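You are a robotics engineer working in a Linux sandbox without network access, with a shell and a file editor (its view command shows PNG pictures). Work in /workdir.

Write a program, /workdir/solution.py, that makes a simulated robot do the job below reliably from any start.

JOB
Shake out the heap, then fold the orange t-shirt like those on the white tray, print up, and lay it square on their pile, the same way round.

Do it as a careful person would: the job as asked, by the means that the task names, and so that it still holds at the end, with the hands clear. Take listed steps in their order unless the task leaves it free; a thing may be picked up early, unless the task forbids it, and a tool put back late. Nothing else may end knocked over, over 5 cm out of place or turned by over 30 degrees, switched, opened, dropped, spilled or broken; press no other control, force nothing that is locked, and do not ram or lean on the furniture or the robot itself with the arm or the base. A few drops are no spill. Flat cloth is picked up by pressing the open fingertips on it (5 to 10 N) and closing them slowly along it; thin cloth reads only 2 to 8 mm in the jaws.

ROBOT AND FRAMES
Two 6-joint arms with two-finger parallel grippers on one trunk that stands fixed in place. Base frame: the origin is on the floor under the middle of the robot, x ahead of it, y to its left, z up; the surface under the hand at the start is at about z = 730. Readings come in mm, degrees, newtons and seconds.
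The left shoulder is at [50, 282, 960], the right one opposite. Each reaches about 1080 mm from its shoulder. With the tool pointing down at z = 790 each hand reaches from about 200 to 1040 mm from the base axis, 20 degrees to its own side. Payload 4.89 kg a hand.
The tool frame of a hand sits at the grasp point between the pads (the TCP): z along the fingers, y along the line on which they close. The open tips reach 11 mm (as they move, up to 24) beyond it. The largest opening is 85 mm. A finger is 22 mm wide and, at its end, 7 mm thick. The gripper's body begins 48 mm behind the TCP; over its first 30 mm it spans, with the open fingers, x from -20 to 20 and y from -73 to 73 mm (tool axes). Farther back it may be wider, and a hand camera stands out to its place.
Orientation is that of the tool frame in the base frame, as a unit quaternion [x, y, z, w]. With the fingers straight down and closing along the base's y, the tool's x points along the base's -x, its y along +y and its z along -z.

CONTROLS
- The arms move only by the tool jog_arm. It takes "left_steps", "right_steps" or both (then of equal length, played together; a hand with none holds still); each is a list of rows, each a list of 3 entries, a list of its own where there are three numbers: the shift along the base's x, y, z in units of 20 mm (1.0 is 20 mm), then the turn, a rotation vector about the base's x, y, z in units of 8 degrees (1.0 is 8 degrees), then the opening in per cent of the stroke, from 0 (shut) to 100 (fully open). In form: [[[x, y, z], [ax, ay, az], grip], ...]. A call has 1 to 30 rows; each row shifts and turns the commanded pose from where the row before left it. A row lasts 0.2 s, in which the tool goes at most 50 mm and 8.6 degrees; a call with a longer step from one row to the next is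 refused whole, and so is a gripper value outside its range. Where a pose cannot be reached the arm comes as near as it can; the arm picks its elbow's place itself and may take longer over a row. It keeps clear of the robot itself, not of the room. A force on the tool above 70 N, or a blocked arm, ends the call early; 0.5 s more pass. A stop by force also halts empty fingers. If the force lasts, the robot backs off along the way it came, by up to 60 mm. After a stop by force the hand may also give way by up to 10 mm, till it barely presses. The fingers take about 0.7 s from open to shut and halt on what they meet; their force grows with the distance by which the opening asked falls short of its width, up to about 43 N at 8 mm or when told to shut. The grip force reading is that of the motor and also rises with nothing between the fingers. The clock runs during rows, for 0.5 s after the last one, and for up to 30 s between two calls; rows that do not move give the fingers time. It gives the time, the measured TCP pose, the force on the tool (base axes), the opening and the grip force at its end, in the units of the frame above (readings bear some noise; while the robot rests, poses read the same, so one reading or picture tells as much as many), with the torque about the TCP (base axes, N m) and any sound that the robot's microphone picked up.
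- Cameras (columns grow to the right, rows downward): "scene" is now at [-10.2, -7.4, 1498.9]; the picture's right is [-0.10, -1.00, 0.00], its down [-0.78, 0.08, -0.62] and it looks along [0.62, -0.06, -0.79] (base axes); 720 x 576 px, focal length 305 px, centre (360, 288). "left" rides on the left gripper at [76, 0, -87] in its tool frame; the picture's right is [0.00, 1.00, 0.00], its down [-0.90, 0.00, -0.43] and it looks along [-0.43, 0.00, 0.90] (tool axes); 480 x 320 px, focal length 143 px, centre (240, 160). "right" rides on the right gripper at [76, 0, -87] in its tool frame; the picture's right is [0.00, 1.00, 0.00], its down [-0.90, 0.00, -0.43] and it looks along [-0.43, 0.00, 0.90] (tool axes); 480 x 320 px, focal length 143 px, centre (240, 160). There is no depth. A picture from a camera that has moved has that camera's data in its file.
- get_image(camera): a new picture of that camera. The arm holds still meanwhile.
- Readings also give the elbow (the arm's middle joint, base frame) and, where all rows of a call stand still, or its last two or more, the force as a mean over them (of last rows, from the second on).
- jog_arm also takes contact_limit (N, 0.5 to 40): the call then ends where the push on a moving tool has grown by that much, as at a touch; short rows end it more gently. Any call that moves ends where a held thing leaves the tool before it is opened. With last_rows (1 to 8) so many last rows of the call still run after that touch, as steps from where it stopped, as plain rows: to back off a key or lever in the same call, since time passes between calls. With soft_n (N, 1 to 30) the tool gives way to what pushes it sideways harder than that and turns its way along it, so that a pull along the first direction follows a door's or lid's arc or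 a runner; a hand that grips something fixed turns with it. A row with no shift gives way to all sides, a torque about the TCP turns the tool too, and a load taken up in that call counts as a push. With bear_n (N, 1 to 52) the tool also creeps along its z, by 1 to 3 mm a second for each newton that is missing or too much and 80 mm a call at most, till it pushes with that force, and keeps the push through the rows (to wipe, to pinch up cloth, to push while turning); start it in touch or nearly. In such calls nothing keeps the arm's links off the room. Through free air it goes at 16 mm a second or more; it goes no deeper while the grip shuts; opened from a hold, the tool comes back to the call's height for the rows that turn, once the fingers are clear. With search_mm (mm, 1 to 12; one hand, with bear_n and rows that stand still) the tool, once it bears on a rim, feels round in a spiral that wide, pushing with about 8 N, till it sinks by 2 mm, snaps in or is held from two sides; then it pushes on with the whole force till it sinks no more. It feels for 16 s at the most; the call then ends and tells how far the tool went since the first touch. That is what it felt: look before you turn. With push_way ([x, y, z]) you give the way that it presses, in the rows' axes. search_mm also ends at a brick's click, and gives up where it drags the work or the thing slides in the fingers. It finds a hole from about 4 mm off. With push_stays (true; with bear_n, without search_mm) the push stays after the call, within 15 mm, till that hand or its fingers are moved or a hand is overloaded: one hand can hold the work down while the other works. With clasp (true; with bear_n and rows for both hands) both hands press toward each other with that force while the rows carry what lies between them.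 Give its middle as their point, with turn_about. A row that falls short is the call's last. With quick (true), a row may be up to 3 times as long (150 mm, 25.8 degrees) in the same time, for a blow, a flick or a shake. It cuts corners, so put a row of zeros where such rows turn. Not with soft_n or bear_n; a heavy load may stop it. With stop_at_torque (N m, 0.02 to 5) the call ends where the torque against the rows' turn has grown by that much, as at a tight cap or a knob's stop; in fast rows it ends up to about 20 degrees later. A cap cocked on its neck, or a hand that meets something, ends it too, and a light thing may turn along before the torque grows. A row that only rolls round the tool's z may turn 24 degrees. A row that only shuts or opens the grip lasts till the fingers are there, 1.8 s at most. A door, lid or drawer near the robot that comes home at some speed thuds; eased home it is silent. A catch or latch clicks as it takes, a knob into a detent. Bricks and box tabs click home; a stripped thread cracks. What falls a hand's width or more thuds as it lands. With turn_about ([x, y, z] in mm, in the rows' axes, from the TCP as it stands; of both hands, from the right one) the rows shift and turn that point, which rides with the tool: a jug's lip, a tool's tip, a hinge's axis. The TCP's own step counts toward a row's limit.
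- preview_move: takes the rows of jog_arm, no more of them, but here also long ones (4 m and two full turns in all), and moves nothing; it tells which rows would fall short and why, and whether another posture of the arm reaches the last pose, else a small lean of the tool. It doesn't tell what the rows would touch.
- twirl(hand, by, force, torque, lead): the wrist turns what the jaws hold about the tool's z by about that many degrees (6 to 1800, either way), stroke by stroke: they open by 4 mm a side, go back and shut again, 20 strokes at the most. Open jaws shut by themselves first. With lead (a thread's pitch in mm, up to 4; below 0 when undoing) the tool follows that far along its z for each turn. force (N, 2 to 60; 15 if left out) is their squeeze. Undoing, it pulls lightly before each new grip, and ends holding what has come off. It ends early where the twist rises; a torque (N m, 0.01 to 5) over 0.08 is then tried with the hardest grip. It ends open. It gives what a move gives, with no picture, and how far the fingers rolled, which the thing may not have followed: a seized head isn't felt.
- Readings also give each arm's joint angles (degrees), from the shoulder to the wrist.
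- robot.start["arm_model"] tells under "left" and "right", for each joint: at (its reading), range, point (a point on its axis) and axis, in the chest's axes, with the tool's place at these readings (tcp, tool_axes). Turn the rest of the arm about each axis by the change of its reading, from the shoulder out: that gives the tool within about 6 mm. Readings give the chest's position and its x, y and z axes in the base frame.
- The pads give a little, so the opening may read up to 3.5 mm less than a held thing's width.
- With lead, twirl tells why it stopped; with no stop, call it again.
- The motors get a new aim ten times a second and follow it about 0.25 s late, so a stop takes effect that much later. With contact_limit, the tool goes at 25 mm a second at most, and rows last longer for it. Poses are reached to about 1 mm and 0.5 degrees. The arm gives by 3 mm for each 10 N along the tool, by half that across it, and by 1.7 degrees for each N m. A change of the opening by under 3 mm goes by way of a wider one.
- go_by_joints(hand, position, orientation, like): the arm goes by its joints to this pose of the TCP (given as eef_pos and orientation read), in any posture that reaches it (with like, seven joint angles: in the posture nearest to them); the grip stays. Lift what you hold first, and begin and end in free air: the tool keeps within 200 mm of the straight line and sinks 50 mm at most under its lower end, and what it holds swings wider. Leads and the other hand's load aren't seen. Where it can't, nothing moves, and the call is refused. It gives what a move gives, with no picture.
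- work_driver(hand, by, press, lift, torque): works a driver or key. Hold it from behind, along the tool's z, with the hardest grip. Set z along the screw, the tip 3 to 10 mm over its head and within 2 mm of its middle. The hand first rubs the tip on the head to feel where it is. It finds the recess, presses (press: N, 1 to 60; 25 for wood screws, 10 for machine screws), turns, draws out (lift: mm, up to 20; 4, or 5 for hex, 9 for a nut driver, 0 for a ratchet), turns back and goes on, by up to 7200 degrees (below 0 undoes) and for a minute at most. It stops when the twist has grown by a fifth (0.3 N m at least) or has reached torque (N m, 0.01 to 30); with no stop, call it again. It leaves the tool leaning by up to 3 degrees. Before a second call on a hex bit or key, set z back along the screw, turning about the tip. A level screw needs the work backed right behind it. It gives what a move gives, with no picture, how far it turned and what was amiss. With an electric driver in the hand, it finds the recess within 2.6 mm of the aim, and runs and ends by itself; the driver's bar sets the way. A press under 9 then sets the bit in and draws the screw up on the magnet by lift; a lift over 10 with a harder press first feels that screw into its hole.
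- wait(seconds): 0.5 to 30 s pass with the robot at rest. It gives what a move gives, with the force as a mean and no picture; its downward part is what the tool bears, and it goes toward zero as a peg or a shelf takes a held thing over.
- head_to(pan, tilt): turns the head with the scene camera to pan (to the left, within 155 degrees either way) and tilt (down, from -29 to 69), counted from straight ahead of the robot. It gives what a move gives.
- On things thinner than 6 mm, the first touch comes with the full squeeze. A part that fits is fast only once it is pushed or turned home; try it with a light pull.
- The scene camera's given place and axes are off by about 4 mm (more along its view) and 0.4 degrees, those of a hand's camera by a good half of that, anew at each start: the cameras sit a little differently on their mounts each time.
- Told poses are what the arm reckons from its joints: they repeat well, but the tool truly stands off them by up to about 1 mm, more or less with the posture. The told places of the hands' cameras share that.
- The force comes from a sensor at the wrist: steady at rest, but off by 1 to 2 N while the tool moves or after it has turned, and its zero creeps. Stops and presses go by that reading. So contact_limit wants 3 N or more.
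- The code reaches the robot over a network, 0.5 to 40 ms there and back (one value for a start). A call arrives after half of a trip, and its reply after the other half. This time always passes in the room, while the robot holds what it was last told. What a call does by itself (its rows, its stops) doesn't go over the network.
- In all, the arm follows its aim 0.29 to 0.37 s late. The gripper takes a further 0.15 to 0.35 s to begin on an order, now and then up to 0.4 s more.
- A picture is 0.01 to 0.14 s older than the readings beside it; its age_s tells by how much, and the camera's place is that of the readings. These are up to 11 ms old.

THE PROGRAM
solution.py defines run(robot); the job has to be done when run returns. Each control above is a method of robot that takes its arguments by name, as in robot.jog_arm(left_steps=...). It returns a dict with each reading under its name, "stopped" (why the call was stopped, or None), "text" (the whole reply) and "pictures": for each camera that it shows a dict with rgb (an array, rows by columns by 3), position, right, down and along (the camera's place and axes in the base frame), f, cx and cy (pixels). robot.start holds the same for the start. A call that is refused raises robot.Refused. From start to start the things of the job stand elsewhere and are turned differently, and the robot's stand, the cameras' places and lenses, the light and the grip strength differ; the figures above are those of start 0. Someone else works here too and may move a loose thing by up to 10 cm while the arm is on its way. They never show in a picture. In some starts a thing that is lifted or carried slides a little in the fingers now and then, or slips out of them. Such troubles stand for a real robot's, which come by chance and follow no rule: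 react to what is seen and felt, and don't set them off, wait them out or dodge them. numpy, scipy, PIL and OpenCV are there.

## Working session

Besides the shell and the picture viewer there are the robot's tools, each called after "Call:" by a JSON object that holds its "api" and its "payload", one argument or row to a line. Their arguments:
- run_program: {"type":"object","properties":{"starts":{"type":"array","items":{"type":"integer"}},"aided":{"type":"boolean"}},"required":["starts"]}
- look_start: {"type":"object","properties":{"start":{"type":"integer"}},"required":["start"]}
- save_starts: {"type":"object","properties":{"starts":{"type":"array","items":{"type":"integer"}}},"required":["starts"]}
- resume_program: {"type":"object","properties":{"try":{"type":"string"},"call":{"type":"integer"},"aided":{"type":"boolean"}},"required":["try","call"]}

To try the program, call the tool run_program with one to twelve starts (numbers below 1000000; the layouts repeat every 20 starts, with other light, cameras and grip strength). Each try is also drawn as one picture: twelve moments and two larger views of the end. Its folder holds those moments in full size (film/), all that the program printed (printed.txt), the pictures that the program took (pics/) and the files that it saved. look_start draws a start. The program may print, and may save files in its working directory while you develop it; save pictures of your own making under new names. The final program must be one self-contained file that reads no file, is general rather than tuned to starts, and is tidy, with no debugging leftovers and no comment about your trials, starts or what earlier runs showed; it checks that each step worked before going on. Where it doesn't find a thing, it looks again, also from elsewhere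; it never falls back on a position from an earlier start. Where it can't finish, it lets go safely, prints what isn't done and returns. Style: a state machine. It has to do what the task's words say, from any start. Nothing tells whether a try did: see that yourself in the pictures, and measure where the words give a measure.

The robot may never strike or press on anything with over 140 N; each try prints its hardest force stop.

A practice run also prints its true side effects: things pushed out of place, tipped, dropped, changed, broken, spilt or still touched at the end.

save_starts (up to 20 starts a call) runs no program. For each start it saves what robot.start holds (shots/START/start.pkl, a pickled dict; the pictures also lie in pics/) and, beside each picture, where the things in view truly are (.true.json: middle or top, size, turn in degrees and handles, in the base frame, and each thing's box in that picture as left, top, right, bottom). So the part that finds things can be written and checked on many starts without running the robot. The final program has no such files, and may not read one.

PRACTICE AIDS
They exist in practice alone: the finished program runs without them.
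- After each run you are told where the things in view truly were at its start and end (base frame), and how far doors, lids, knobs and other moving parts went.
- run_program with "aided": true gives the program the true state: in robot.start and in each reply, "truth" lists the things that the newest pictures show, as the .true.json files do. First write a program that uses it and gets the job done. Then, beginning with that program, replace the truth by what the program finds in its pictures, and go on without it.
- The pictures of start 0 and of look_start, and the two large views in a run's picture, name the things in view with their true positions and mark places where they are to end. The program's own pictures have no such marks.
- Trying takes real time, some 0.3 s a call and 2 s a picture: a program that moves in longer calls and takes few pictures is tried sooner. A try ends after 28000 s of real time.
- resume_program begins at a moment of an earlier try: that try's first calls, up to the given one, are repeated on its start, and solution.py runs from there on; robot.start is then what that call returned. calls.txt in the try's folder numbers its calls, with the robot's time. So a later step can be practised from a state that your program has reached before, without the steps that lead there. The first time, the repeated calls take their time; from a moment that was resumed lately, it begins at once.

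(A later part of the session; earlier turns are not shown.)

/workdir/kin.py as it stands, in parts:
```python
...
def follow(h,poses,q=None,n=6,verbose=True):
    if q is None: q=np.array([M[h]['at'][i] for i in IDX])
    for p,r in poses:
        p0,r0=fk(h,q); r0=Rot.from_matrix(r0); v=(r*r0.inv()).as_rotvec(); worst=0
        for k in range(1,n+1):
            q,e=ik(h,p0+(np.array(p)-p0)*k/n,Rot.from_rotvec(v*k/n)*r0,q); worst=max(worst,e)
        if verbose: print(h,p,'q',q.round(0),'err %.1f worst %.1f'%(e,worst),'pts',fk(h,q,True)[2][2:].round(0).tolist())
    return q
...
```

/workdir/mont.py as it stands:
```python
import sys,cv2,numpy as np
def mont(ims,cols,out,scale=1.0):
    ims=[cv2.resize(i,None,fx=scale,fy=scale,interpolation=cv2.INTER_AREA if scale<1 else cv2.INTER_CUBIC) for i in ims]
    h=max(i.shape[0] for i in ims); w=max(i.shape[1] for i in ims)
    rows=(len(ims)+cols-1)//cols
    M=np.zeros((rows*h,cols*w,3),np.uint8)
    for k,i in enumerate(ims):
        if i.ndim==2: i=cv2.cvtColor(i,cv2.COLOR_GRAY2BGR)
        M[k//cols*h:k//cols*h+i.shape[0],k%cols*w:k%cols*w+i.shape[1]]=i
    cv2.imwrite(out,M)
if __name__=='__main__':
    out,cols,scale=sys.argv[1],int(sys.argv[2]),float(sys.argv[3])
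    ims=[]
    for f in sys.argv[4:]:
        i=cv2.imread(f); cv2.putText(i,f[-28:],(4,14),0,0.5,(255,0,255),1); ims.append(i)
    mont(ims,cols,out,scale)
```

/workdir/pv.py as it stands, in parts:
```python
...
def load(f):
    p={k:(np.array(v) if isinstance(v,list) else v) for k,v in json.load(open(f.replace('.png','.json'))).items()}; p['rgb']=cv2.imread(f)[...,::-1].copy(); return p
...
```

View /workdir/v/a.png

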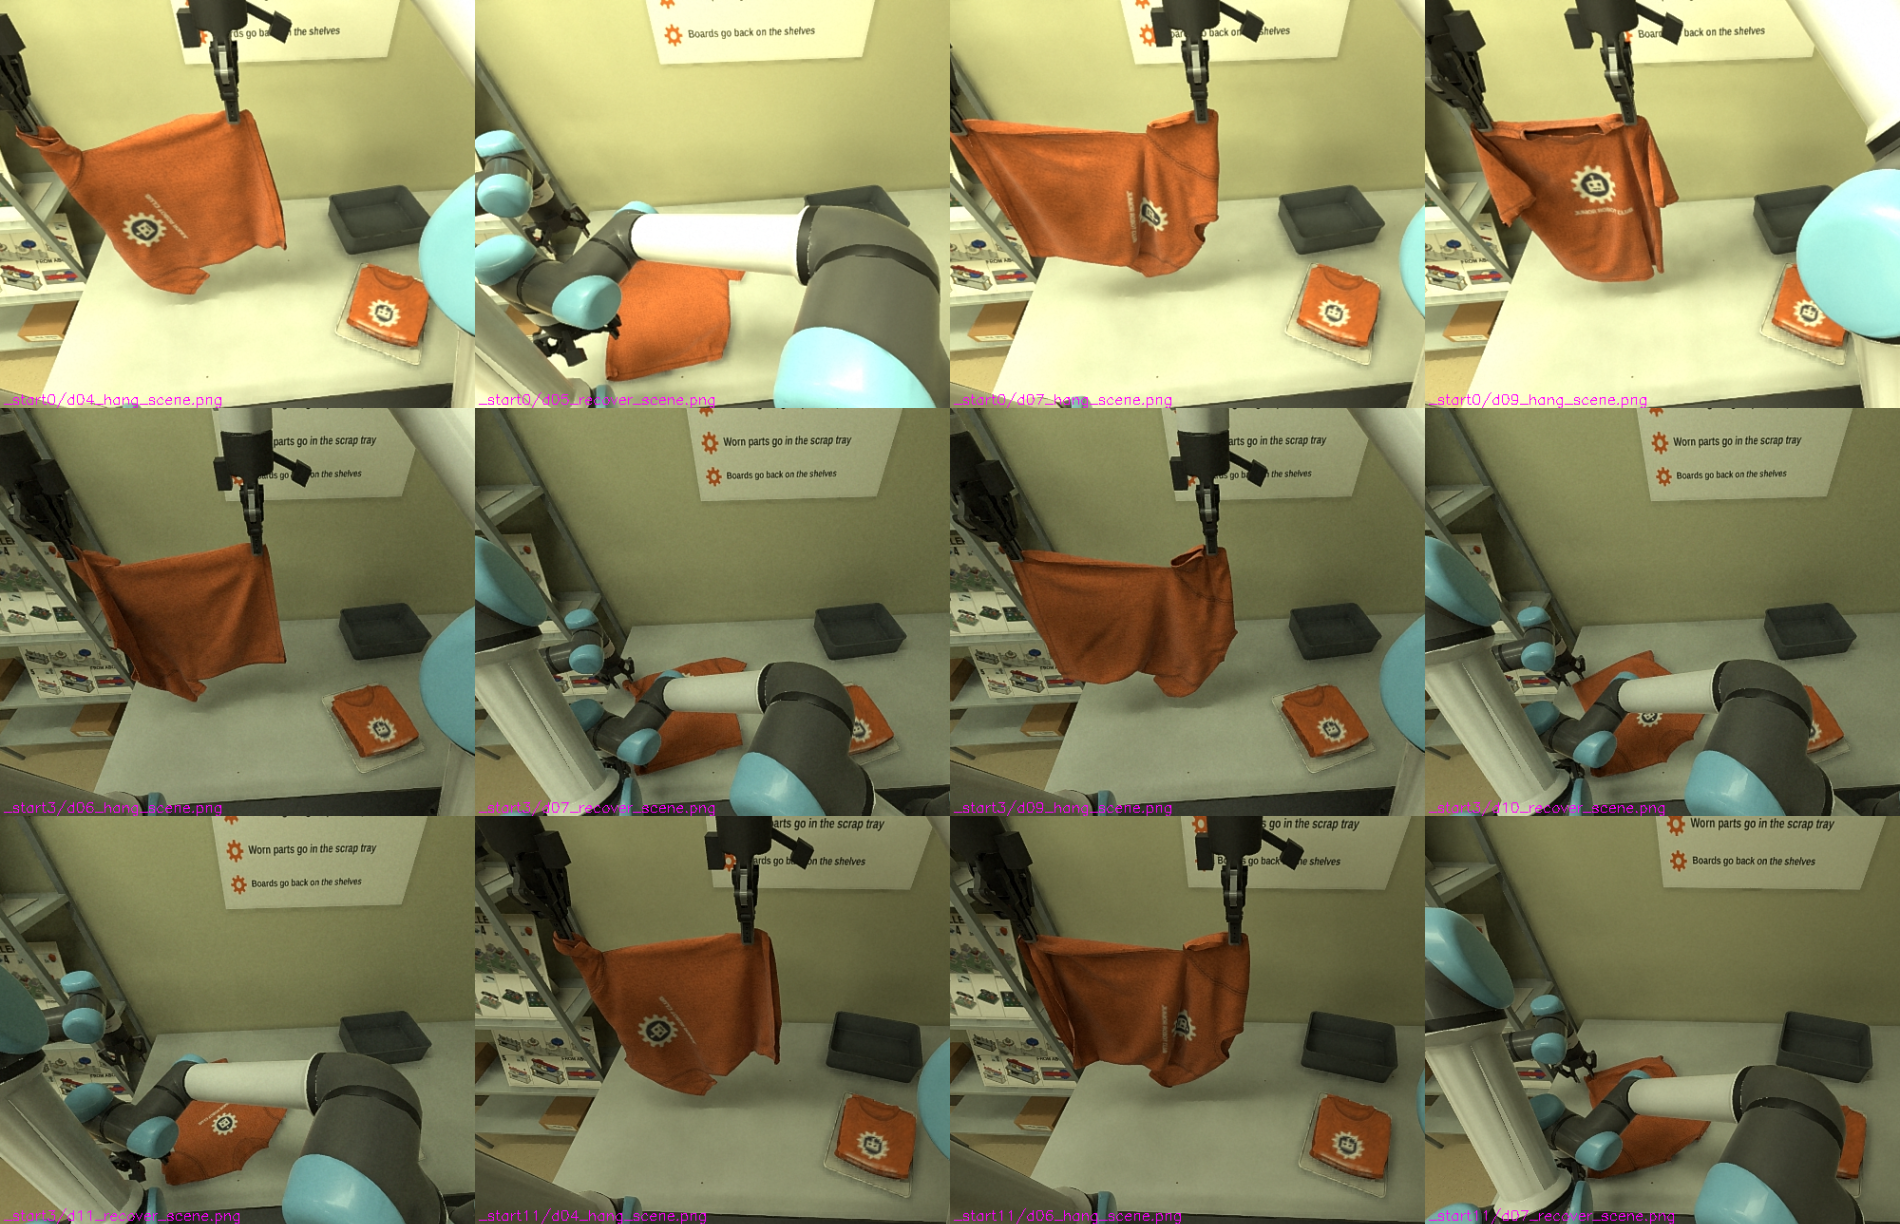

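```bash
cd /workdir; python3 - <<'E'
import cv2,glob,numpy as np
from mont import mont
ims=[]
for s,pats in ((6,'d09 d10 d15 d16 d18 d19 d20 d21'),(9,'d17 d18 d20 d21 d22 d23')):
  for pat in pats.split():
    f=glob.glob(f'runs/008_start{s}/{pat}*')
    i=cv2.imread(f[0]); h,w=i.shape[:2]
    if 'scene' in f[0]: i=cv2.resize(i[130:450,220:700],(480,320))
    if 'final' in f[0]: i=cv2.resize(i,(320,320))
    cv2.putText(i,f[0][8:],(3,i.shape[0]-5),0,0.5,(255,0,255),1); ims.append(i)
mont(ims,4,'v/a.png',1)
E
grep -n "pic.*top_z" runs/008_start6/log.txt | tail -8 | cut -c1-260;  grep -n -A32 "STATE stack" runs/008_start6/log.txt | grep -v " pic " | cut -c10-200
```

```text
152:02:02:48 t=206.9 #119   pic right {'own_corners': [[676.0, 22.0, 739.0], [580.0, -19.0, 747.0], [525.0, 152.0, 740.0], [630.0, 142.0, 749.0]], 'neck': [581.0, 40.0, 770.0], 'lies_open': 0.25, 'top_z': 785.0}
156:02:03:12 t=212.6 #122   pic right {'own_corners': [[676.0, 21.0, 739.0], [581.0, -19.0, 744.0], [525.0, 154.0, 739.0], [630.0, 143.0, 750.0]], 'neck': [595.0, 17.0, 741.0], 'lies_open': 0.26, 'top_z': 788.0}
158:02:03:14 t=214.3 #124   pic right {'own_corners': [[676.0, 21.0, 739.0], [581.0, -19.0, 744.0], [525.0, 154.0, 739.0], [630.0, 143.0, 750.0]], 'neck': [595.0, 17.0, 741.0], 'lies_open': 0.26, 'top_z': 788.0}
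161:02:03:18 t=217.4 #126   pic left {'own_corners': [[676.0, 21.0, 739.0], [581.0, -19.0, 744.0], [525.0, 154.0, 739.0], [630.0, 143.0, 750.0]], 'neck': [595.0, 17.0, 741.0], 'lies_open': 0.26, 'top_z': 788.0}
168:02:06:22 t=230.8 #132   pic scene {'own_corners': [[524.0, -251.0, 811.0], [540.0, -335.0, 809.0], [517.0, -299.0, 981.0], [519.0, -222.0, 952.0]], 'neck': [531.0, -292.0, 853.0], 'lies_open': 0.1, 'top_z': 1064.0}
170:02:07:36 t=234.3 #134   pic left {'own_corners': [[517.0, -240.0, 806.0], [536.0, -339.0, 793.0], [370.0, -321.0, 807.0], [386.0, -237.0, 815.0]], 'neck': [498.0, -298.0, 818.0], 'lies_open': 0.25, 'top_z': 864.0}
171:02:07:37 t=234.3 #135   pic right {'own_corners': [[516.0, -240.0, 806.0], [536.0, -339.0, 793.0], [370.0, -321.0, 807.0], [386.0, -237.0, 815.0]], 'neck': [498.0, -298.0, 818.0], 'lies_open': 0.26, 'top_z': 864.0}
175:02:08:45 t=241.5 #138   pic right {'own_corners': [[518.0, -240.0, 804.0], [536.0, -339.0, 791.0], [373.0, -323.0, 807.0], [389.0, -237.0, 814.0]], 'neck': [499.0, -298.0, 817.0], 'lies_open': 0.27, 'top_z': 862.0}
:05 t=209.4 #120 STATE stack
:11 t=212.6 #121   jog 13 {}  ([520.0, 430.1, 1132.6], 85.0, [1.8, 0.6, 1.2]) ([437.9, -455.2, 1037.0], 85.0, [-0.6, 0.4, -0.3]) 
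:13 t=214.3 #123   jog 4 {}  ([520.2, 429.9, 1133.9], 85.0, [1.5, 0.1, 1.1]) ([437.3, -306.7, 1037.9], 85.0, [-0.3, -0.4, -0.1]) 
:14 t=214.3 #124 PILE [382.1, -307.1] 187.7 [205.6, 224.1] 793.3 out 7
:17 t=217.4 #125   jog 11 {}  ([530.7, 75.7, 1030.6], 85.0, [2.0, 0.9, 2.2]) ([520.5, -330.2, 1132.6], 85.0, [-1.9, -1.1, 2.9]) 
:18 t=217.4 #126 FOLDED 6 size [205.1, 229.5] out 13 fill 0.92 [573.0, 98.9] 472.37556722462404
:24 t=221.1 #127   jog 15 {}  ([608.5, 220.9, 779.7], 48.0, [2.6, 0.4, 1.6]) ([462.0, 160.2, 779.9], 48.4, [-0.6, -0.1, 1.5]) 
:35 t=222.2 #128   jog 2 {}  ([609.3, 220.0, 759.7], 48.8, [1.7, -1.5, 10.5]) ([462.9, 160.1, 760.0], 49.1, [-0.7, -1.5, 11.2]) 
:44 t=223.0 #129   jog 1 {}  ([609.1, 220.2, 759.9], 48.8, [1.5, -0.5, 9.8]) ([463.1, 159.9, 760.2], 49.1, [-0.9, -0.9, 9.4]) 
:32 t=225.3 #130   jog 8 {}  ([618.2, 198.9, 767.1], 6.6, [2.8, 1.2, 2.4]) ([471.7, 138.8, 767.5], 5.9, [-1.1, 0.3, 1.8]) 
:20 t=230.8 #131   jog 24 {}  ([509.6, -209.1, 1063.8], 6.2, [0.8, 0.7, 0.2]) ([531.1, -367.4, 1064.8], 5.1, [-2.2, 0.2, 4.0]) 
:35 t=234.3 #133   jog 14 {}  ([298.1, -239.1, 832.9], 6.6, [4.1, 0.6, 5.7]) ([319.3, -395.5, 830.9], 5.1, [-0.7, -0.4, 6.4]) 
:40 t=237.7 #136   jog 6 {}  ([287.1, -240.0, 963.5], 41.0, [0.8, 0.9, 0.3]) ([309.0, -397.0, 963.3], 40.6, [-2.4, -0.5, 3.6]) 
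:40 t=237.7 #136 STATE finish
:44 t=241.5 #137   jog 16 {}  ([520.7, 430.5, 1134.1], 85.0, [1.1, 0.6, 1.1]) ([437.9, -307.5, 1036.7], 85.0, [-0.6, -0.2, -0.2]) 
:48 t=244.6 #139   jog 11 {}  ([519.5, 428.9, 1131.9], 85.0, [1.5, 0.5, 1.5]) ([520.0, -329.8, 1133.5], 85.0, [-2.1, -0.9, 3.3]) 
:48 t=244.6 #139 END
```

View /workdir/v/a.png

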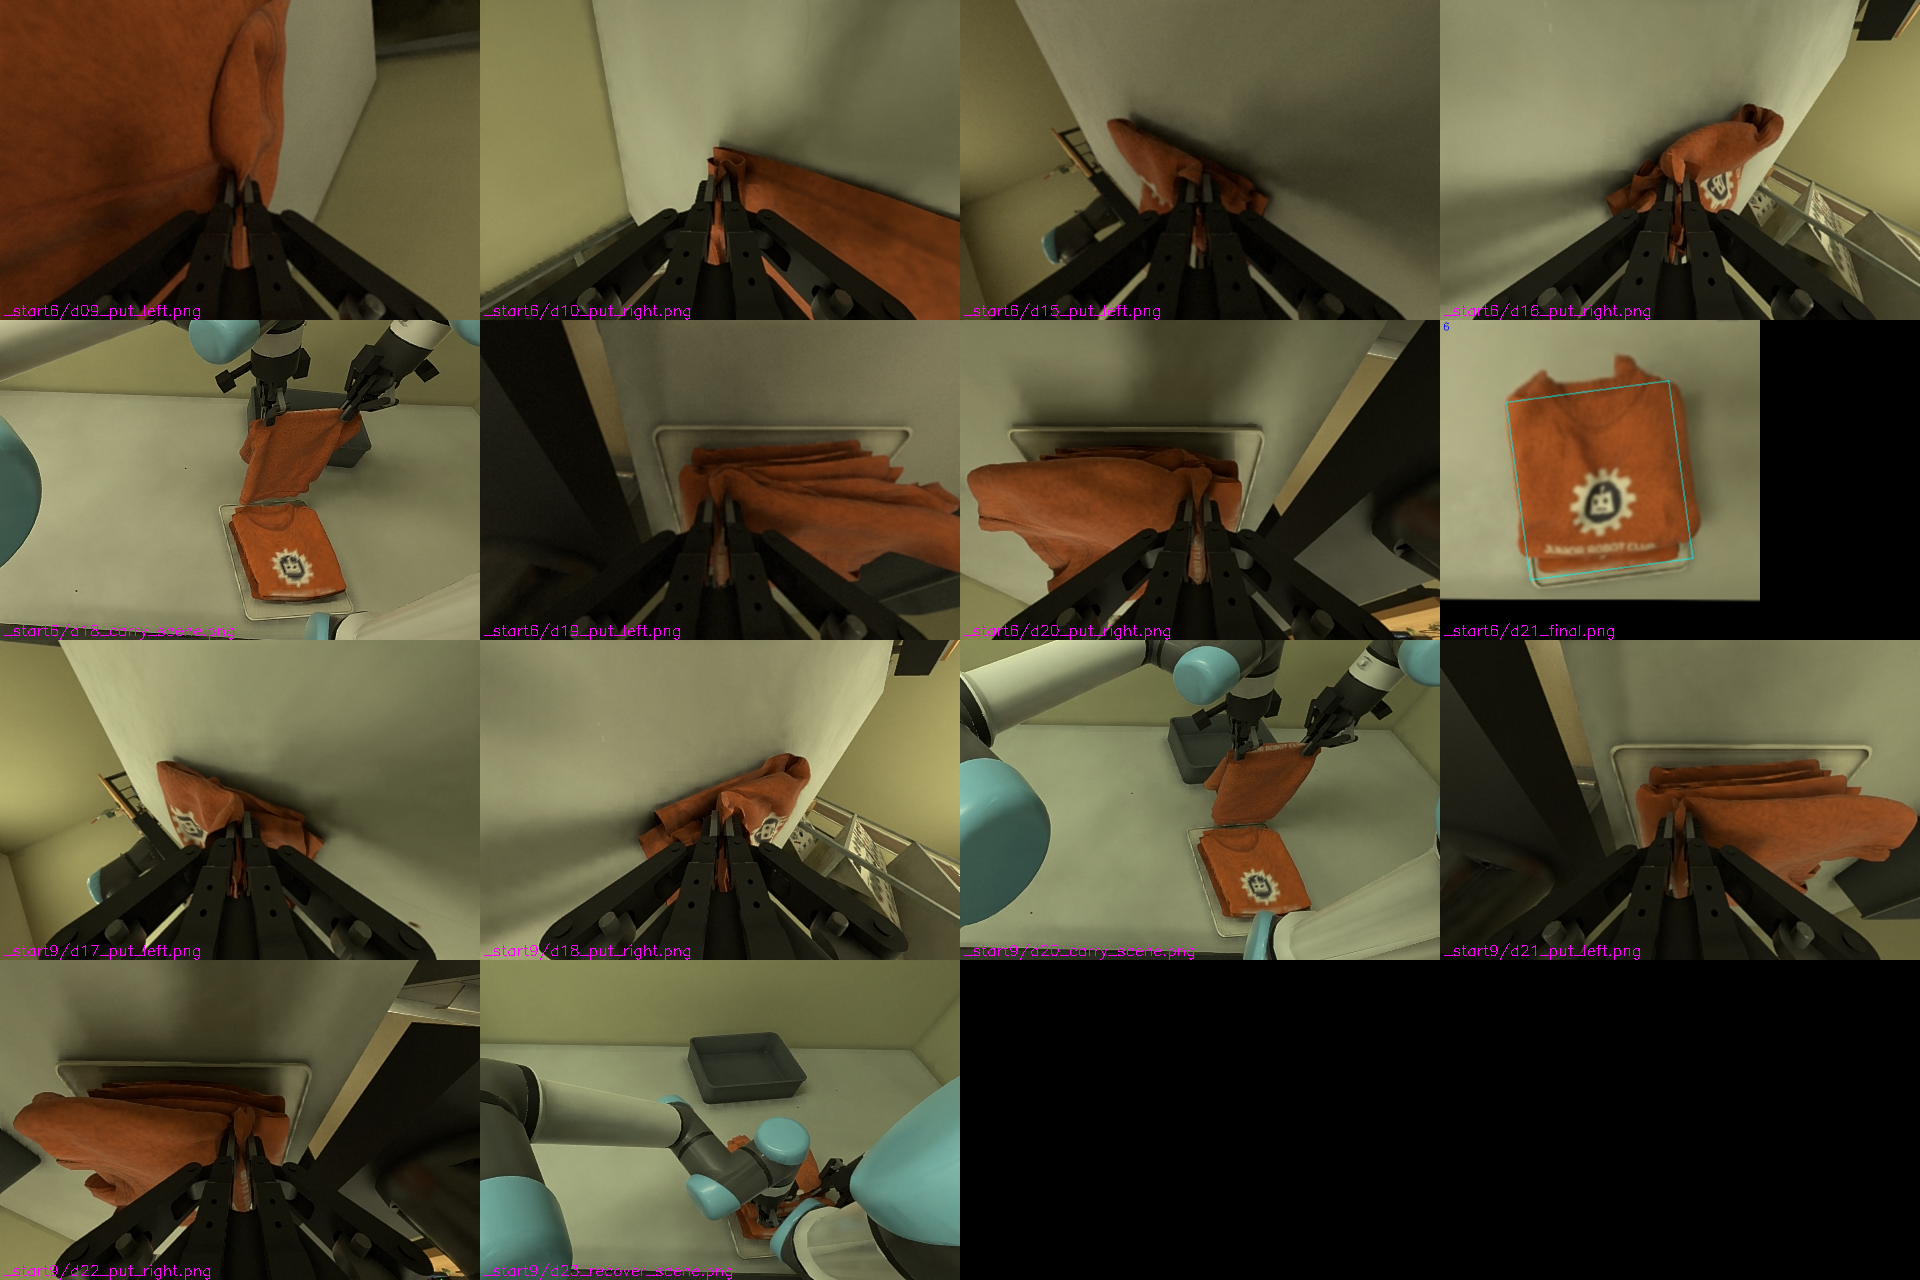

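View /workdir/runs/008_start6/film.png

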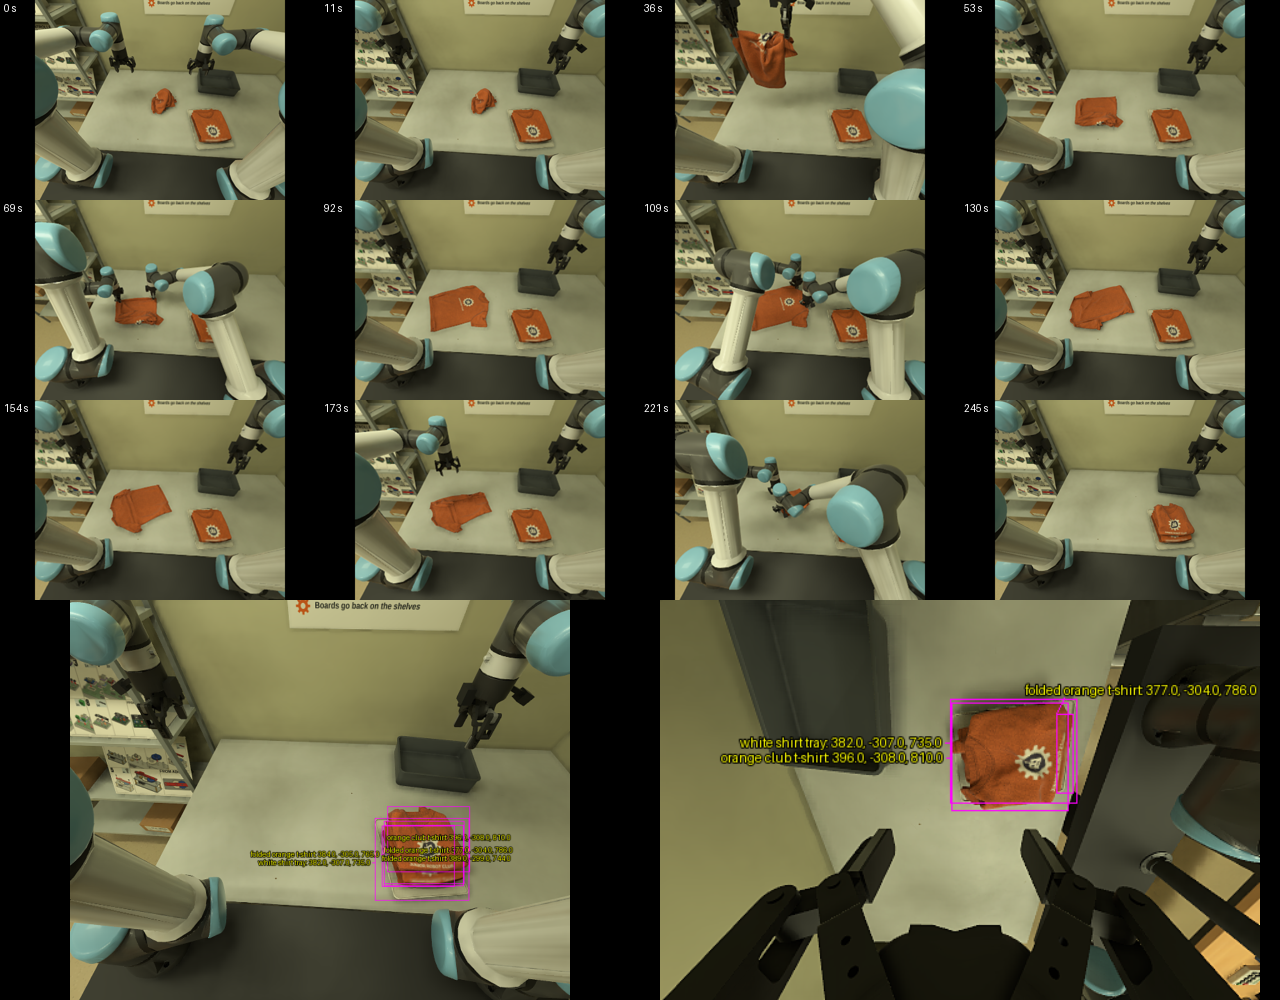

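```bash
cd /workdir; cat kin.py; grep -n -A14 "STATE stack" runs/008_start8/log.txt | grep -v " pic " | cut -c10-200; grep -A30 "STATE stack" runs/008_start8/log.txt | grep TEXT | head -2; grep "blocked" runs/008_start9/log.txt; tail -5 runs/008_start9/calls.txt | cut -c1-600; python3 -c "
import pickle;s=pickle.load(open('shots/0/start.pkl','rb'));print(s['arm_model']['left'])"; ls runs/007_start0; head -c 1500 runs/007_start0/printed.txt
```

```text
import pickle,numpy as np
from scipy.spatial.transform import Rotation as Rot
from scipy.optimize import least_squares
from base import down
M=pickle.load(open('/workdir/shots/0/start.pkl','rb'))['arm_model']
IDX=[0,1,3,4,5,6]
def fk(h,q,pts=False):
    m=M[h]; R=np.eye(3); t=np.zeros(3); P=[]
    for k,i in enumerate(IDX):
        a=np.array(m['axis'][i]); p=np.array(m['point'][i])
        P.append(R@p+t+[0,0,960])
        r=Rot.from_rotvec(a*np.radians(q[k]-m['at'][i])).as_matrix()
        t=R@(p-r@p)+t; R=R@r
    pos=R@np.array(m['tcp'])+t+[0,0,960]; rot=R@np.array(m['tool_axes']).T
    return (pos,rot,np.array(P)) if pts else (pos,rot)
def ik(h,p,r,q0=None):
    m=M[h]
    q0=np.array([m['at'][i] for i in IDX]) if q0 is None else q0
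    lo=np.array([m['range'][i][0] for i in IDX]); hi=np.array([m['range'][i][1] for i in IDX])
    def f(q):
        a,b=fk(h,q); return np.r_[a-p,200*(Rot.from_matrix(b)*r.inv()).as_rotvec()]
    s=least_squares(f,np.clip(q0,lo+1e-3,hi-1e-3),bounds=(lo,hi),max_nfev=40)
    return s.x,np.linalg.norm(s.fun)
def follow(h,poses,q=None,n=6,verbose=True):
    if q is None: q=np.array([M[h]['at'][i] for i in IDX])
    for p,r in poses:
        p0,r0=fk(h,q); r0=Rot.from_matrix(r0); v=(r*r0.inv()).as_rotvec(); worst=0
        for k in range(1,n+1):
            q,e=ik(h,p0+(np.array(p)-p0)*k/n,Rot.from_rotvec(v*k/n)*r0,q); worst=max(worst,e)
        if verbose: print(h,p,'q',q.round(0),'err %.1f worst %.1f'%(e,worst),'pts',fk(h,q,True)[2][2:].round(0).tolist())
    return q
def aim(z,x):
    z=np.array(z,float); z/=np.linalg.norm(z); x=np.array(x,float); x-=z*(x@z); x/=np.linalg.norm(x)
    return Rot.from_matrix(np.stack([x,np.cross(z,x),z],1))
:56 t=241.8 #135 STATE stack
:00 t=245.1 #136   jog 13 {}  ([519.3, 430.1, 1133.0], 84.7, [1.3, -1.5, 1.0]) ([442.2, -518.4, 1033.1], 84.7, [0.0, 0.0, -0.9]) 
:02 t=246.6 #138   jog 4 {}  ([520.1, 429.7, 1133.3], 84.7, [1.6, -1.2, 1.5]) ([442.7, -367.5, 1033.3], 84.7, [-0.2, -0.4, -0.7]) 
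:03 t=246.6 #139 PILE [386.3, -368.7] -162.8 [205.8, 224.1] 790.8 out 7
:06 t=250.4 #140   jog 11 {}  ([494.8, 76.4, 1030.9], 84.7, [2.1, -1.9, 1.1]) ([519.9, -329.7, 1132.5], 84.7, [-1.9, -0.8, -1.3]) 
:07 t=250.4 #141 FOLDED 8 size [197.8, 230.1] out 5 fill 0.93 [546.1, 97.0] 465.49508757360263
:29 t=253.6 #142   jog 12 {}  ([643.3, 28.0, 780.2], 61.9, [2.3, -1.4, 2.5]) ([496.9, -12.2, 780.0], 61.9, [-0.6, 0.7, -0.1]) 
:52 t=254.7 #143   jog 2 {}  ([643.7, 28.2, 757.8], 62.3, [2.2, -1.4, 8.7]) ([497.2, -12.0, 757.0], 61.9, [0.0, -0.1, 2.8]) 
:12 t=255.5 #144   jog 1 {}  ([643.6, 28.2, 757.8], 62.3, [2.0, -0.8, 8.1]) ([497.2, -11.9, 755.7], 62.3, [0.0, -0.5, 4.8]) 
:29 t=256.4 #145   jog 1 {}  ([643.9, 28.2, 757.5], 62.7, [1.7, -1.0, 8.7]) ([497.2, -11.9, 755.7], 62.3, [-0.2, -0.3, 4.6]) 
:44 t=257.3 #146   jog 1 {}  ([643.9, 28.2, 757.5], 62.7, [1.7, -0.8, 8.2]) ([497.4, -11.6, 755.2], 62.3, [-0.1, 0.1, 5.8]) 
:06 t=261.1 #147   jog 8 {}  ([635.5, 58.3, 765.4], 4.2, [2.3, -1.9, 3.5]) ([488.9, 17.6, 763.2], 4.6, [-0.2, -0.2, 1.7]) 
02:09:06 t=268.6 #149   jog 3 {}  ([242.6, -317.2, 1048.3], 3.4, [1.1, -0.2, 0.4]) ([279.9, -464.4, 1049.2], 3.4, [-2.2, 0.0, -2.0]) TEXT clock: 268.6 | left_eef_pos: [242.6, -317.2, 1048.3] | left_orientation: [0.612, 0.785, -0.059, 0.081] | left_wrist_force: [1.1, -0.2, 0.4] | left_wrist_torque: [0.07, 0.15, -0.03] | left_opening: 3.4 | left_gripper_force: 30.1 | left_joint angles: [65.4, 30.1, 0.0, 69.0, 110.5, 88.3, -10.3] | left_elbow: [141.8, 2
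02:10:14 t=269.1 #152   jog 6 {} stopped in row 3 (left hand): the arm was blocked (arm near the other arm); the commanded pose is now the measured one ([293.7, -299.7, 831.3], 39.7, [-0.4, -3.9, 1.5]) ([311.8, -452.3, 831.4], 40.3, [4.7, 2.3, 6.2]) TEXT clock: 269.1 | left_eef_pos: [293.7, -299.7, 831.3] | left_orientation: [0.663, 0.741, -0.066, 0.089] | left_wrist_force: [-0.4, -3.9, 1.5] | left_wrist_torque: [0.56, -0.04, 0.02] | left_opening: 39.7 | left_gripper_force: 0.1 | left_joint angles: [60.6, 40.9, 0.0, 85.8, 138.9, 86.2, -22.7] | left_elbow: [191.1, 1
162 274.6 s jog_arm
163 274.7 s get_image
164 275.6 s jog_arm
165 275.6 s get_image
166 276.6 s jog_arm
{'at': [3.93, 4.93, 0.0, 92.37, 97.42, 90.02, 3.94], 'range': [[-170.0, 170.0], [-95.0, 112.0], [0.0, 0.0], [2.0, 164.0], [-66.0, 273.0], [-170.0, 170.0], [-175.0, 175.0]], 'point': [[60.0, 420.0, 0.0], [50.5, 282.3, 0.0], [50.5, 282.3, 0.0], [96.0, 410.5, 423.4], [483.9, 383.8, 373.6], [475.2, 257.1, 373.6], [575.1, 250.3, 273.8]], 'axis': [[0.0, 0.0, -1.0], [0.0686, 0.9976, 0.0], [0.0, 0.0, 0.0], [0.0686, 0.9976, 0.0], [-0.0686, -0.9976, 0.0], [0.9976, -0.0686, 0.0019], [-0.002, -0.0003, 1.0]], 'slides': [False, False, False, False, False, False, False], 'tcp': [575.4, 250.4, 131.7], 'tool_axes': [[-1.0, -0.0002, -0.002], [-0.0002, 1.0, 0.0003], [0.002, 0.0003, -1.0]]}
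calls.txt
film
film.png
log.txt
pics
printed.txt
solution.py
```

```bash
cd /workdir; cat > coll.py <<'E'
import numpy as np, kin, re, glob
from scipy.spatial.transform import Rotation as Rot
def caps(h,q):
    pos,rot,P=kin.fk(h,q,True)
    off=P[1]-P[0]; n=off/np.linalg.norm(off)      # toward the inside
    elbow_in=P[2]+n*131; z=rot[:,2]; w3=P[5]; w2=P[4]; w1=P[3]
    ax5=(w3-w2)/np.linalg.norm(w3-w2)
    w3c=pos-z*242+0*z
    C={'shoulder':(P[0],P[1]+n*10,62),'upper':(P[1],elbow_in,56),'elbow':(P[2],elbow_in+n*10,62),'fore':(P[2],w1,45),'w1':(w1-n*15,w2,42),'w2':(w2-ax5*15,w3c,42),'w3':(w3c-z*15,pos-z*130,42),'grip':(pos-z*130,pos-z*55,42),'cam':(pos-z*110,pos+rot@np.array([76,0,-87]),20)}
    return C
def segd(a,b,c,d):
    t=np.linspace(0,1,25)[:,None]; p=a+(b-a)*t; v=d-c; s=np.clip((p-c)@v/(v@v),0,1)[:,None]
    return np.linalg.norm(p-c-s*v,axis=1).min()
def gaps(ql,qr,n=3):
    L,R=caps('left',ql),caps('right',qr)
    return sorted((round(segd(*L[a][:2],*R[b][:2])-L[a][2]-R[b][2]),a,b) for a in L for b in R)[:n]
if __name__=='__main__':
    pos,rot,P=kin.fk('left',np.array([3.93,4.93,92.37,97.42,90.02,3.94]),True); print(P,pos)
    for f in sorted(glob.glob('runs/008*/log.txt')):
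        n=0
        for l in open(f):
            if 'TEXT' in l and n<3:
                m=re.findall(r'\(\[([-\d., ]+)\], ',l); o=re.search(r'left_orientation: (\[.*?\])',l)
                pl,pr=np.array(eval(m[0])),np.array(eval(m[1])); rl=Rot.from_quat(eval(o[1]))
                yaw=(rl*Rot.from_quat([0,1,0,0]).inv()).as_rotvec(degrees=True)
                line=np.degrees(np.arctan2(*(pl-pr)[1::-1]))
                rr=Rot.from_rotvec([0,0,np.radians(line)])*Rot.from_quat([0,1,0,0])
                if pl[1]<0: rr=Rot.from_rotvec(12*np.array([np.sin(np.radians(line)),-np.cos(np.radians(line)),0]),degrees=True)*rr
                ql=kin.follow('left',[(pl,rl)],verbose=False); qr=kin.follow('right',[(pr,rr)],verbose=False)
                print(f[5:17],pl,pr,gaps(ql,qr)); n+=1
E
python3 coll.py
```

```text
[[  60.   420.   960. ]
 [  50.5  282.3  960. ]
 [  96.   410.5 1383.4]
 [ 483.9  383.8 1333.6]
 [ 475.2  257.1 1333.6]
 [ 575.1  250.3 1233.8]] [ 575.4  250.4 1091.7]
008_start0/l [611.8 467.6 917.6] [289.8 325.1 915. ] [(12, 'upper', 'w2'), (16, 'upper', 'w1'), (26, 'upper', 'cam')]
008_start10/ [779.2 376.  821.1] [263.4 230.8 816.9] [(-2, 'upper', 'w3'), (4, 'upper', 'w2'), (58, 'shoulder', 'cam')]
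008_start10/ [778.8 376.2 864.8] [263.3 230.8 823.7] [(2, 'upper', 'w3'), (8, 'upper', 'w2'), (55, 'shoulder', 'cam')]
008_start10/ [778.9 376.1 906.5] [263.1 230.6 846.2] [(-1, 'upper', 'w3'), (5, 'upper', 'w2'), (49, 'shoulder', 'cam')]
008_start11/ [622.7 464.9 769.2] [283.8 337.2 767.8] [(10, 'upper', 'w2'), (13, 'upper', 'w1'), (31, 'upper', 'w3')]
008_start11/ [622.3 464.9 876.5] [283.2 337.6 872.5] [(-1, 'upper', 'w2'), (3, 'upper', 'w1'), (23, 'upper', 'w3')]
008_start11/ [622.5 465.1 881.3] [283.3 337.7 873.4] [(0, 'upper', 'w2'), (3, 'upper', 'w1'), (24, 'upper', 'w3')]
008_start3/l [613.1 468.4 770.5] [288.3 346.  770.4] [(9, 'upper', 'w2'), (12, 'upper', 'w1'), (36, 'upper', 'w3')]
008_start3/l [624.  467.6 770.1] [282.4 333.6 768.6] [(10, 'upper', 'w2'), (14, 'upper', 'w1'), (28, 'upper', 'w3')]
008_start3/l [623.9 467.9 898.7] [281.8 333.2 854.3] [(7, 'upper', 'w2'), (10, 'upper', 'w1'), (27, 'shoulder', 'cam')]
008_start8/l [623.2 462.3 900.6] [283.2 338.  868.7] [(5, 'upper', 'w2'), (7, 'upper', 'w1'), (29, 'shoulder', 'cam')]
008_start8/l [623.4 461.9 937.9] [283.4 337.7 879.8] [(9, 'upper', 'w2'), (12, 'upper', 'w1'), (30, 'shoulder', 'cam')]
008_start8/l [623.  461.8 968.9] [283.4 337.9 897.4] [(11, 'upper', 'w2'), (13, 'upper', 'w1'), (28, 'upper', 'cam')]
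008_start9/l [ 293.7 -299.7  831.3] [ 311.8 -452.3  831.4] [(24, 'grip', 'shoulder'), (24, 'w3', 'shoulder'), (40, 'grip', 'upper')]
008_start9/l [ 293.5 -299.6  831.5] [ 312.  -452.3  836.3] [(24, 'grip', 'shoulder'), (24, 'w3', 'shoulder'), (40, 'grip', 'upper')]
008_start9/l [ 293.5 -299.6  831.5] [ 311.9 -452.   841.3] [(24, 'grip', 'shoulder'), (24, 'w3', 'shoulder'), (40, 'grip', 'upper')]
```

```bash
cd /workdir; for s in 0 3 11 1 2; do echo == $s; grep "STRETCH\|CORNERS\|VARIANT" runs/008_start$s/log.txt | cut -c10-150; done; grep -B9 STRETCH runs/008_start0/log.txt | cut -c10-170 | sed -n 11,32p
```

```text
== 0
t=0.0 #0 VARIANT 0 115.0 15.0 35.0 7.0 -1
t=17.3 #14 CORNERS [[458.8, 67.4], [655.0, -71.4]] [[0.7, 1.9], [7.6, 2.2]]
t=33.0 #24 STRETCH 232
t=51.8 #34 CORNERS [[435.8, 357.8], [655.4, 279.8]] [[-3.3, 2.6], [-8.8, -2.6]]
t=75.3 #47 STRETCH 325
t=99.8 #61 CORNERS [[307.2, 71.0], [661.3, -38.2]] [[-7.3, -3.3], [-7.8, -5.2]]
t=119.7 #71 STRETCH 387
t=138.3 #81 CORNERS [[502.5, -26.1], [716.9, 43.5]] [[4.1, -5.3], [-1.3, -4.9]]
t=153.2 #89 STRETCH 231
t=174.4 #98 CORNERS [[690.4, 351.1], [332.4, 216.3]] [[-1.6, -26.5], [-7.3, 1.0]]
t=189.0 #105 STRETCH 376
== 3
t=0.0 #0 VARIANT 3 115.0 55.0 24.0 15.0 1
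t=16.3 #14 CORNERS [[461.1, 14.2], [652.0, -122.6]] [[-3.6, 3.1], [13.0, 1.3]]
t=35.1 #21 STRETCH 195
t=52.7 #31 CORNERS [[364.4, 304.9], [671.5, 276.6]] [[-4.8, 8.6], [-4.8, 5.3]]
t=74.1 #39 STRETCH 286
t=93.9 #50 CORNERS [[764.2, 160.6], [398.0, 52.5]] [[-14.2, -1.9], [-3.9, -1.8]]
t=108.6 #57 STRETCH 347
t=130.4 #70 CORNERS [[352.5, 31.6], [701.1, 8.8]] [[-5.6, -0.2], [0.5, -2.2]]
t=145.2 #78 STRETCH 367
== 11
t=0.0 #0 VARIANT 11 175.0 55.0 24.0 15.0 1
t=15.9 #14 CORNERS [[463.3, 66.2], [657.2, -69.1]] [[-1.8, 3.1], [4.8, -1.2]]
t=35.8 #25 STRETCH 259
t=54.8 #35 CORNERS [[443.9, 380.5], [643.0, 299.4]] [[1.8, -5.1], [-2.9, -7.7]]
t=73.9 #48 STRETCH 319
t=95.0 #59 CORNERS [[314.7, 120.7], [621.3, -20.5]] [[-5.6, -2.3], [-3.9, -11.0]]
t=111.4 #69 STRETCH 362
== 1
t=0.0 #0 VARIANT 1 140.0 15.0 24.0 7.0 1
t=16.4 #14 CORNERS [[460.0, 69.4], [656.9, -71.6]] [[-1.6, 0.9], [5.7, -1.7]]
t=38.0 #25 STRETCH 250
t=54.9 #35 CORNERS [[664.4, 311.2], [637.4, 99.1]] [[-10.0, 2.3], [-13.9, -8.9]]
t=74.4 #44 STRETCH 219
t=93.1 #54 CORNERS [[406.8, -12.7], [654.5, -14.3]] [[-6.7, -2.6], [-8.6, -6.0]]
t=108.8 #63 STRETCH 263
t=129.3 #74 CORNERS [[761.2, 135.2], [533.0, -69.8]] [[-11.7, -4.2], [-11.0, -1.2]]
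t=144.9 #83 STRETCH 292
== 2
t=0.0 #0 VARIANT 2 175.0 15.0 35.0 15.0 -1
t=17.1 #14 CORNERS [[558.4, 68.2], [752.4, -65.4]] [[1.3, 1.8], [7.8, -4.6]]
t=35.0 #26 STRETCH 267
t=53.4 #36 CORNERS [[643.8, 305.8], [592.6, 58.2]] [[0.8, 1.4], [9.1, 5.9]]
t=71.2 #44 STRETCH 257
t=93.0 #55 CORNERS [[814.0, 152.8], [625.4, 5.3]] [[4.5, -5.2], [2.4, -2.6]]
t=112.7 #63 STRETCH 229
t=134.1 #74 CORNERS [[669.7, 363.0], [686.1, -25.4]] [[7.6, -0.9], [-0.5, -7.5]]
t=151.5 #82 STRETCH 402

t=66.2 #39   jog 8 {}  ([427.6, 335.4, 763.9], 3.6, [-0.1, 0.5, -0.9]) ([626.7, 260.9, 761.3], 4.1, [1.2, -0.8, -0.4]) 
t=69.7 #40   jog 14 {}  ([499.9, 288.6, 1297.6], 3.6, [-0.5, 1.4, -2.7]) ([499.4, 90.0, 1297.6], 4.1, [0.5, -0.6, -0.3]) 
t=70.5 #41   jog 1 {}  ([499.8, 298.9, 1297.8], 3.6, [-0.8, 1.4, -3.1]) ([498.7, 81.5, 1297.5], 4.1, [-0.1, -0.4, -0.7]) 
t=71.3 #42   jog 1 {}  ([499.4, 306.9, 1297.8], 3.6, [-0.5, 1.2, -3.1]) ([499.8, 70.8, 1297.6], 4.1, [0.1, 0.1, -0.9]) 
t=72.1 #43   jog 1 {}  ([500.3, 317.8, 1297.4], 3.6, [-0.7, 1.1, -3.2]) ([499.0, 61.5, 1298.1], 4.1, [0.7, -0.7, -0.9]) 
t=72.9 #44   jog 1 {}  ([499.9, 326.4, 1297.3], 3.6, [-1.0, 1.0, -3.0]) ([500.0, 51.9, 1297.8], 4.1, [0.7, 0.2, -0.7]) 
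t=73.7 #45   jog 1 {}  ([499.7, 336.0, 1298.3], 3.6, [-0.5, 0.8, -2.9]) ([498.9, 42.4, 1297.7], 4.1, [0.5, 0.0, -0.7]) 
t=74.5 #46   jog 1 {}  ([499.8, 345.5, 1297.0], 3.6, [-0.3, 1.0, -3.2]) ([499.0, 33.4, 1297.2], 4.1, [1.0, 0.4, -1.3]) 
t=75.3 #47   jog 1 {}  ([499.8, 355.5, 1298.0], 3.6, [-0.8, 0.7, -3.2]) ([500.2, 23.1, 1297.7], 4.1, [0.6, 1.0, -1.0]) 
t=75.3 #47 STRETCH 325

t=102.9 #63   jog 2 {}  ([321.0, 84.1, 755.1], 42.3, [-0.4, 0.3, 1.3]) ([646.4, -18.7, 755.1], 42.0, [0.9, -0.7, -0.2]) 
t=103.7 #64   jog 1 {}  ([321.2, 84.0, 754.6], 42.8, [-0.8, 0.0, 4.5]) ([646.3, -18.4, 754.3], 42.0, [0.4, -1.4, 2.9]) 
t=104.5 #65   jog 1 {}  ([321.2, 83.9, 754.4], 42.8, [-1.6, 0.6, 7.8]) ([646.6, -17.9, 754.0], 42.0, [-0.6, -0.7, 4.8]) 
t=112.9 #66   jog 8 {}  ([321.7, 84.0, 762.2], 4.1, [0.1, 0.5, -1.4]) ([646.5, -18.2, 761.3], 4.1, [1.1, -0.7, -1.0]) 
t=116.5 #67   jog 15 {}  ([499.2, 353.3, 1298.4], 4.1, [-0.4, 1.0, -3.2]) ([499.9, 25.9, 1298.7], 3.6, [0.0, 0.1, -1.1]) 
t=117.3 #68   jog 1 {}  ([499.4, 363.0, 1298.0], 4.1, [-0.3, 1.2, -3.0]) ([500.2, 17.3, 1298.3], 3.6, [0.5, 0.0, -0.6]) 
t=118.1 #69   jog 1 {}  ([499.8, 372.4, 1298.8], 4.1, [-0.4, 1.1, -3.3]) ([499.9, 6.2, 1298.9], 3.6, [0.8, 0.8, -0.8]) 
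t=118.9 #70   jog 1 {}  ([499.7, 382.5, 1298.2], 4.1, [-0.7, 0.8, -2.7]) ([499.9, -2.7, 1298.1], 3.6, [0.8, 0.7, -0.5]) 
t=119.7 #71   jog 1 {}  ([499.4, 391.7, 1298.2], 4.1, [-0.3, -1.4, -3.2]) ([500.4, -13.1, 1299.1], 3.6, [0.7, 2.6, -0.4]) 
t=119.7 #71 STRETCH 387
```

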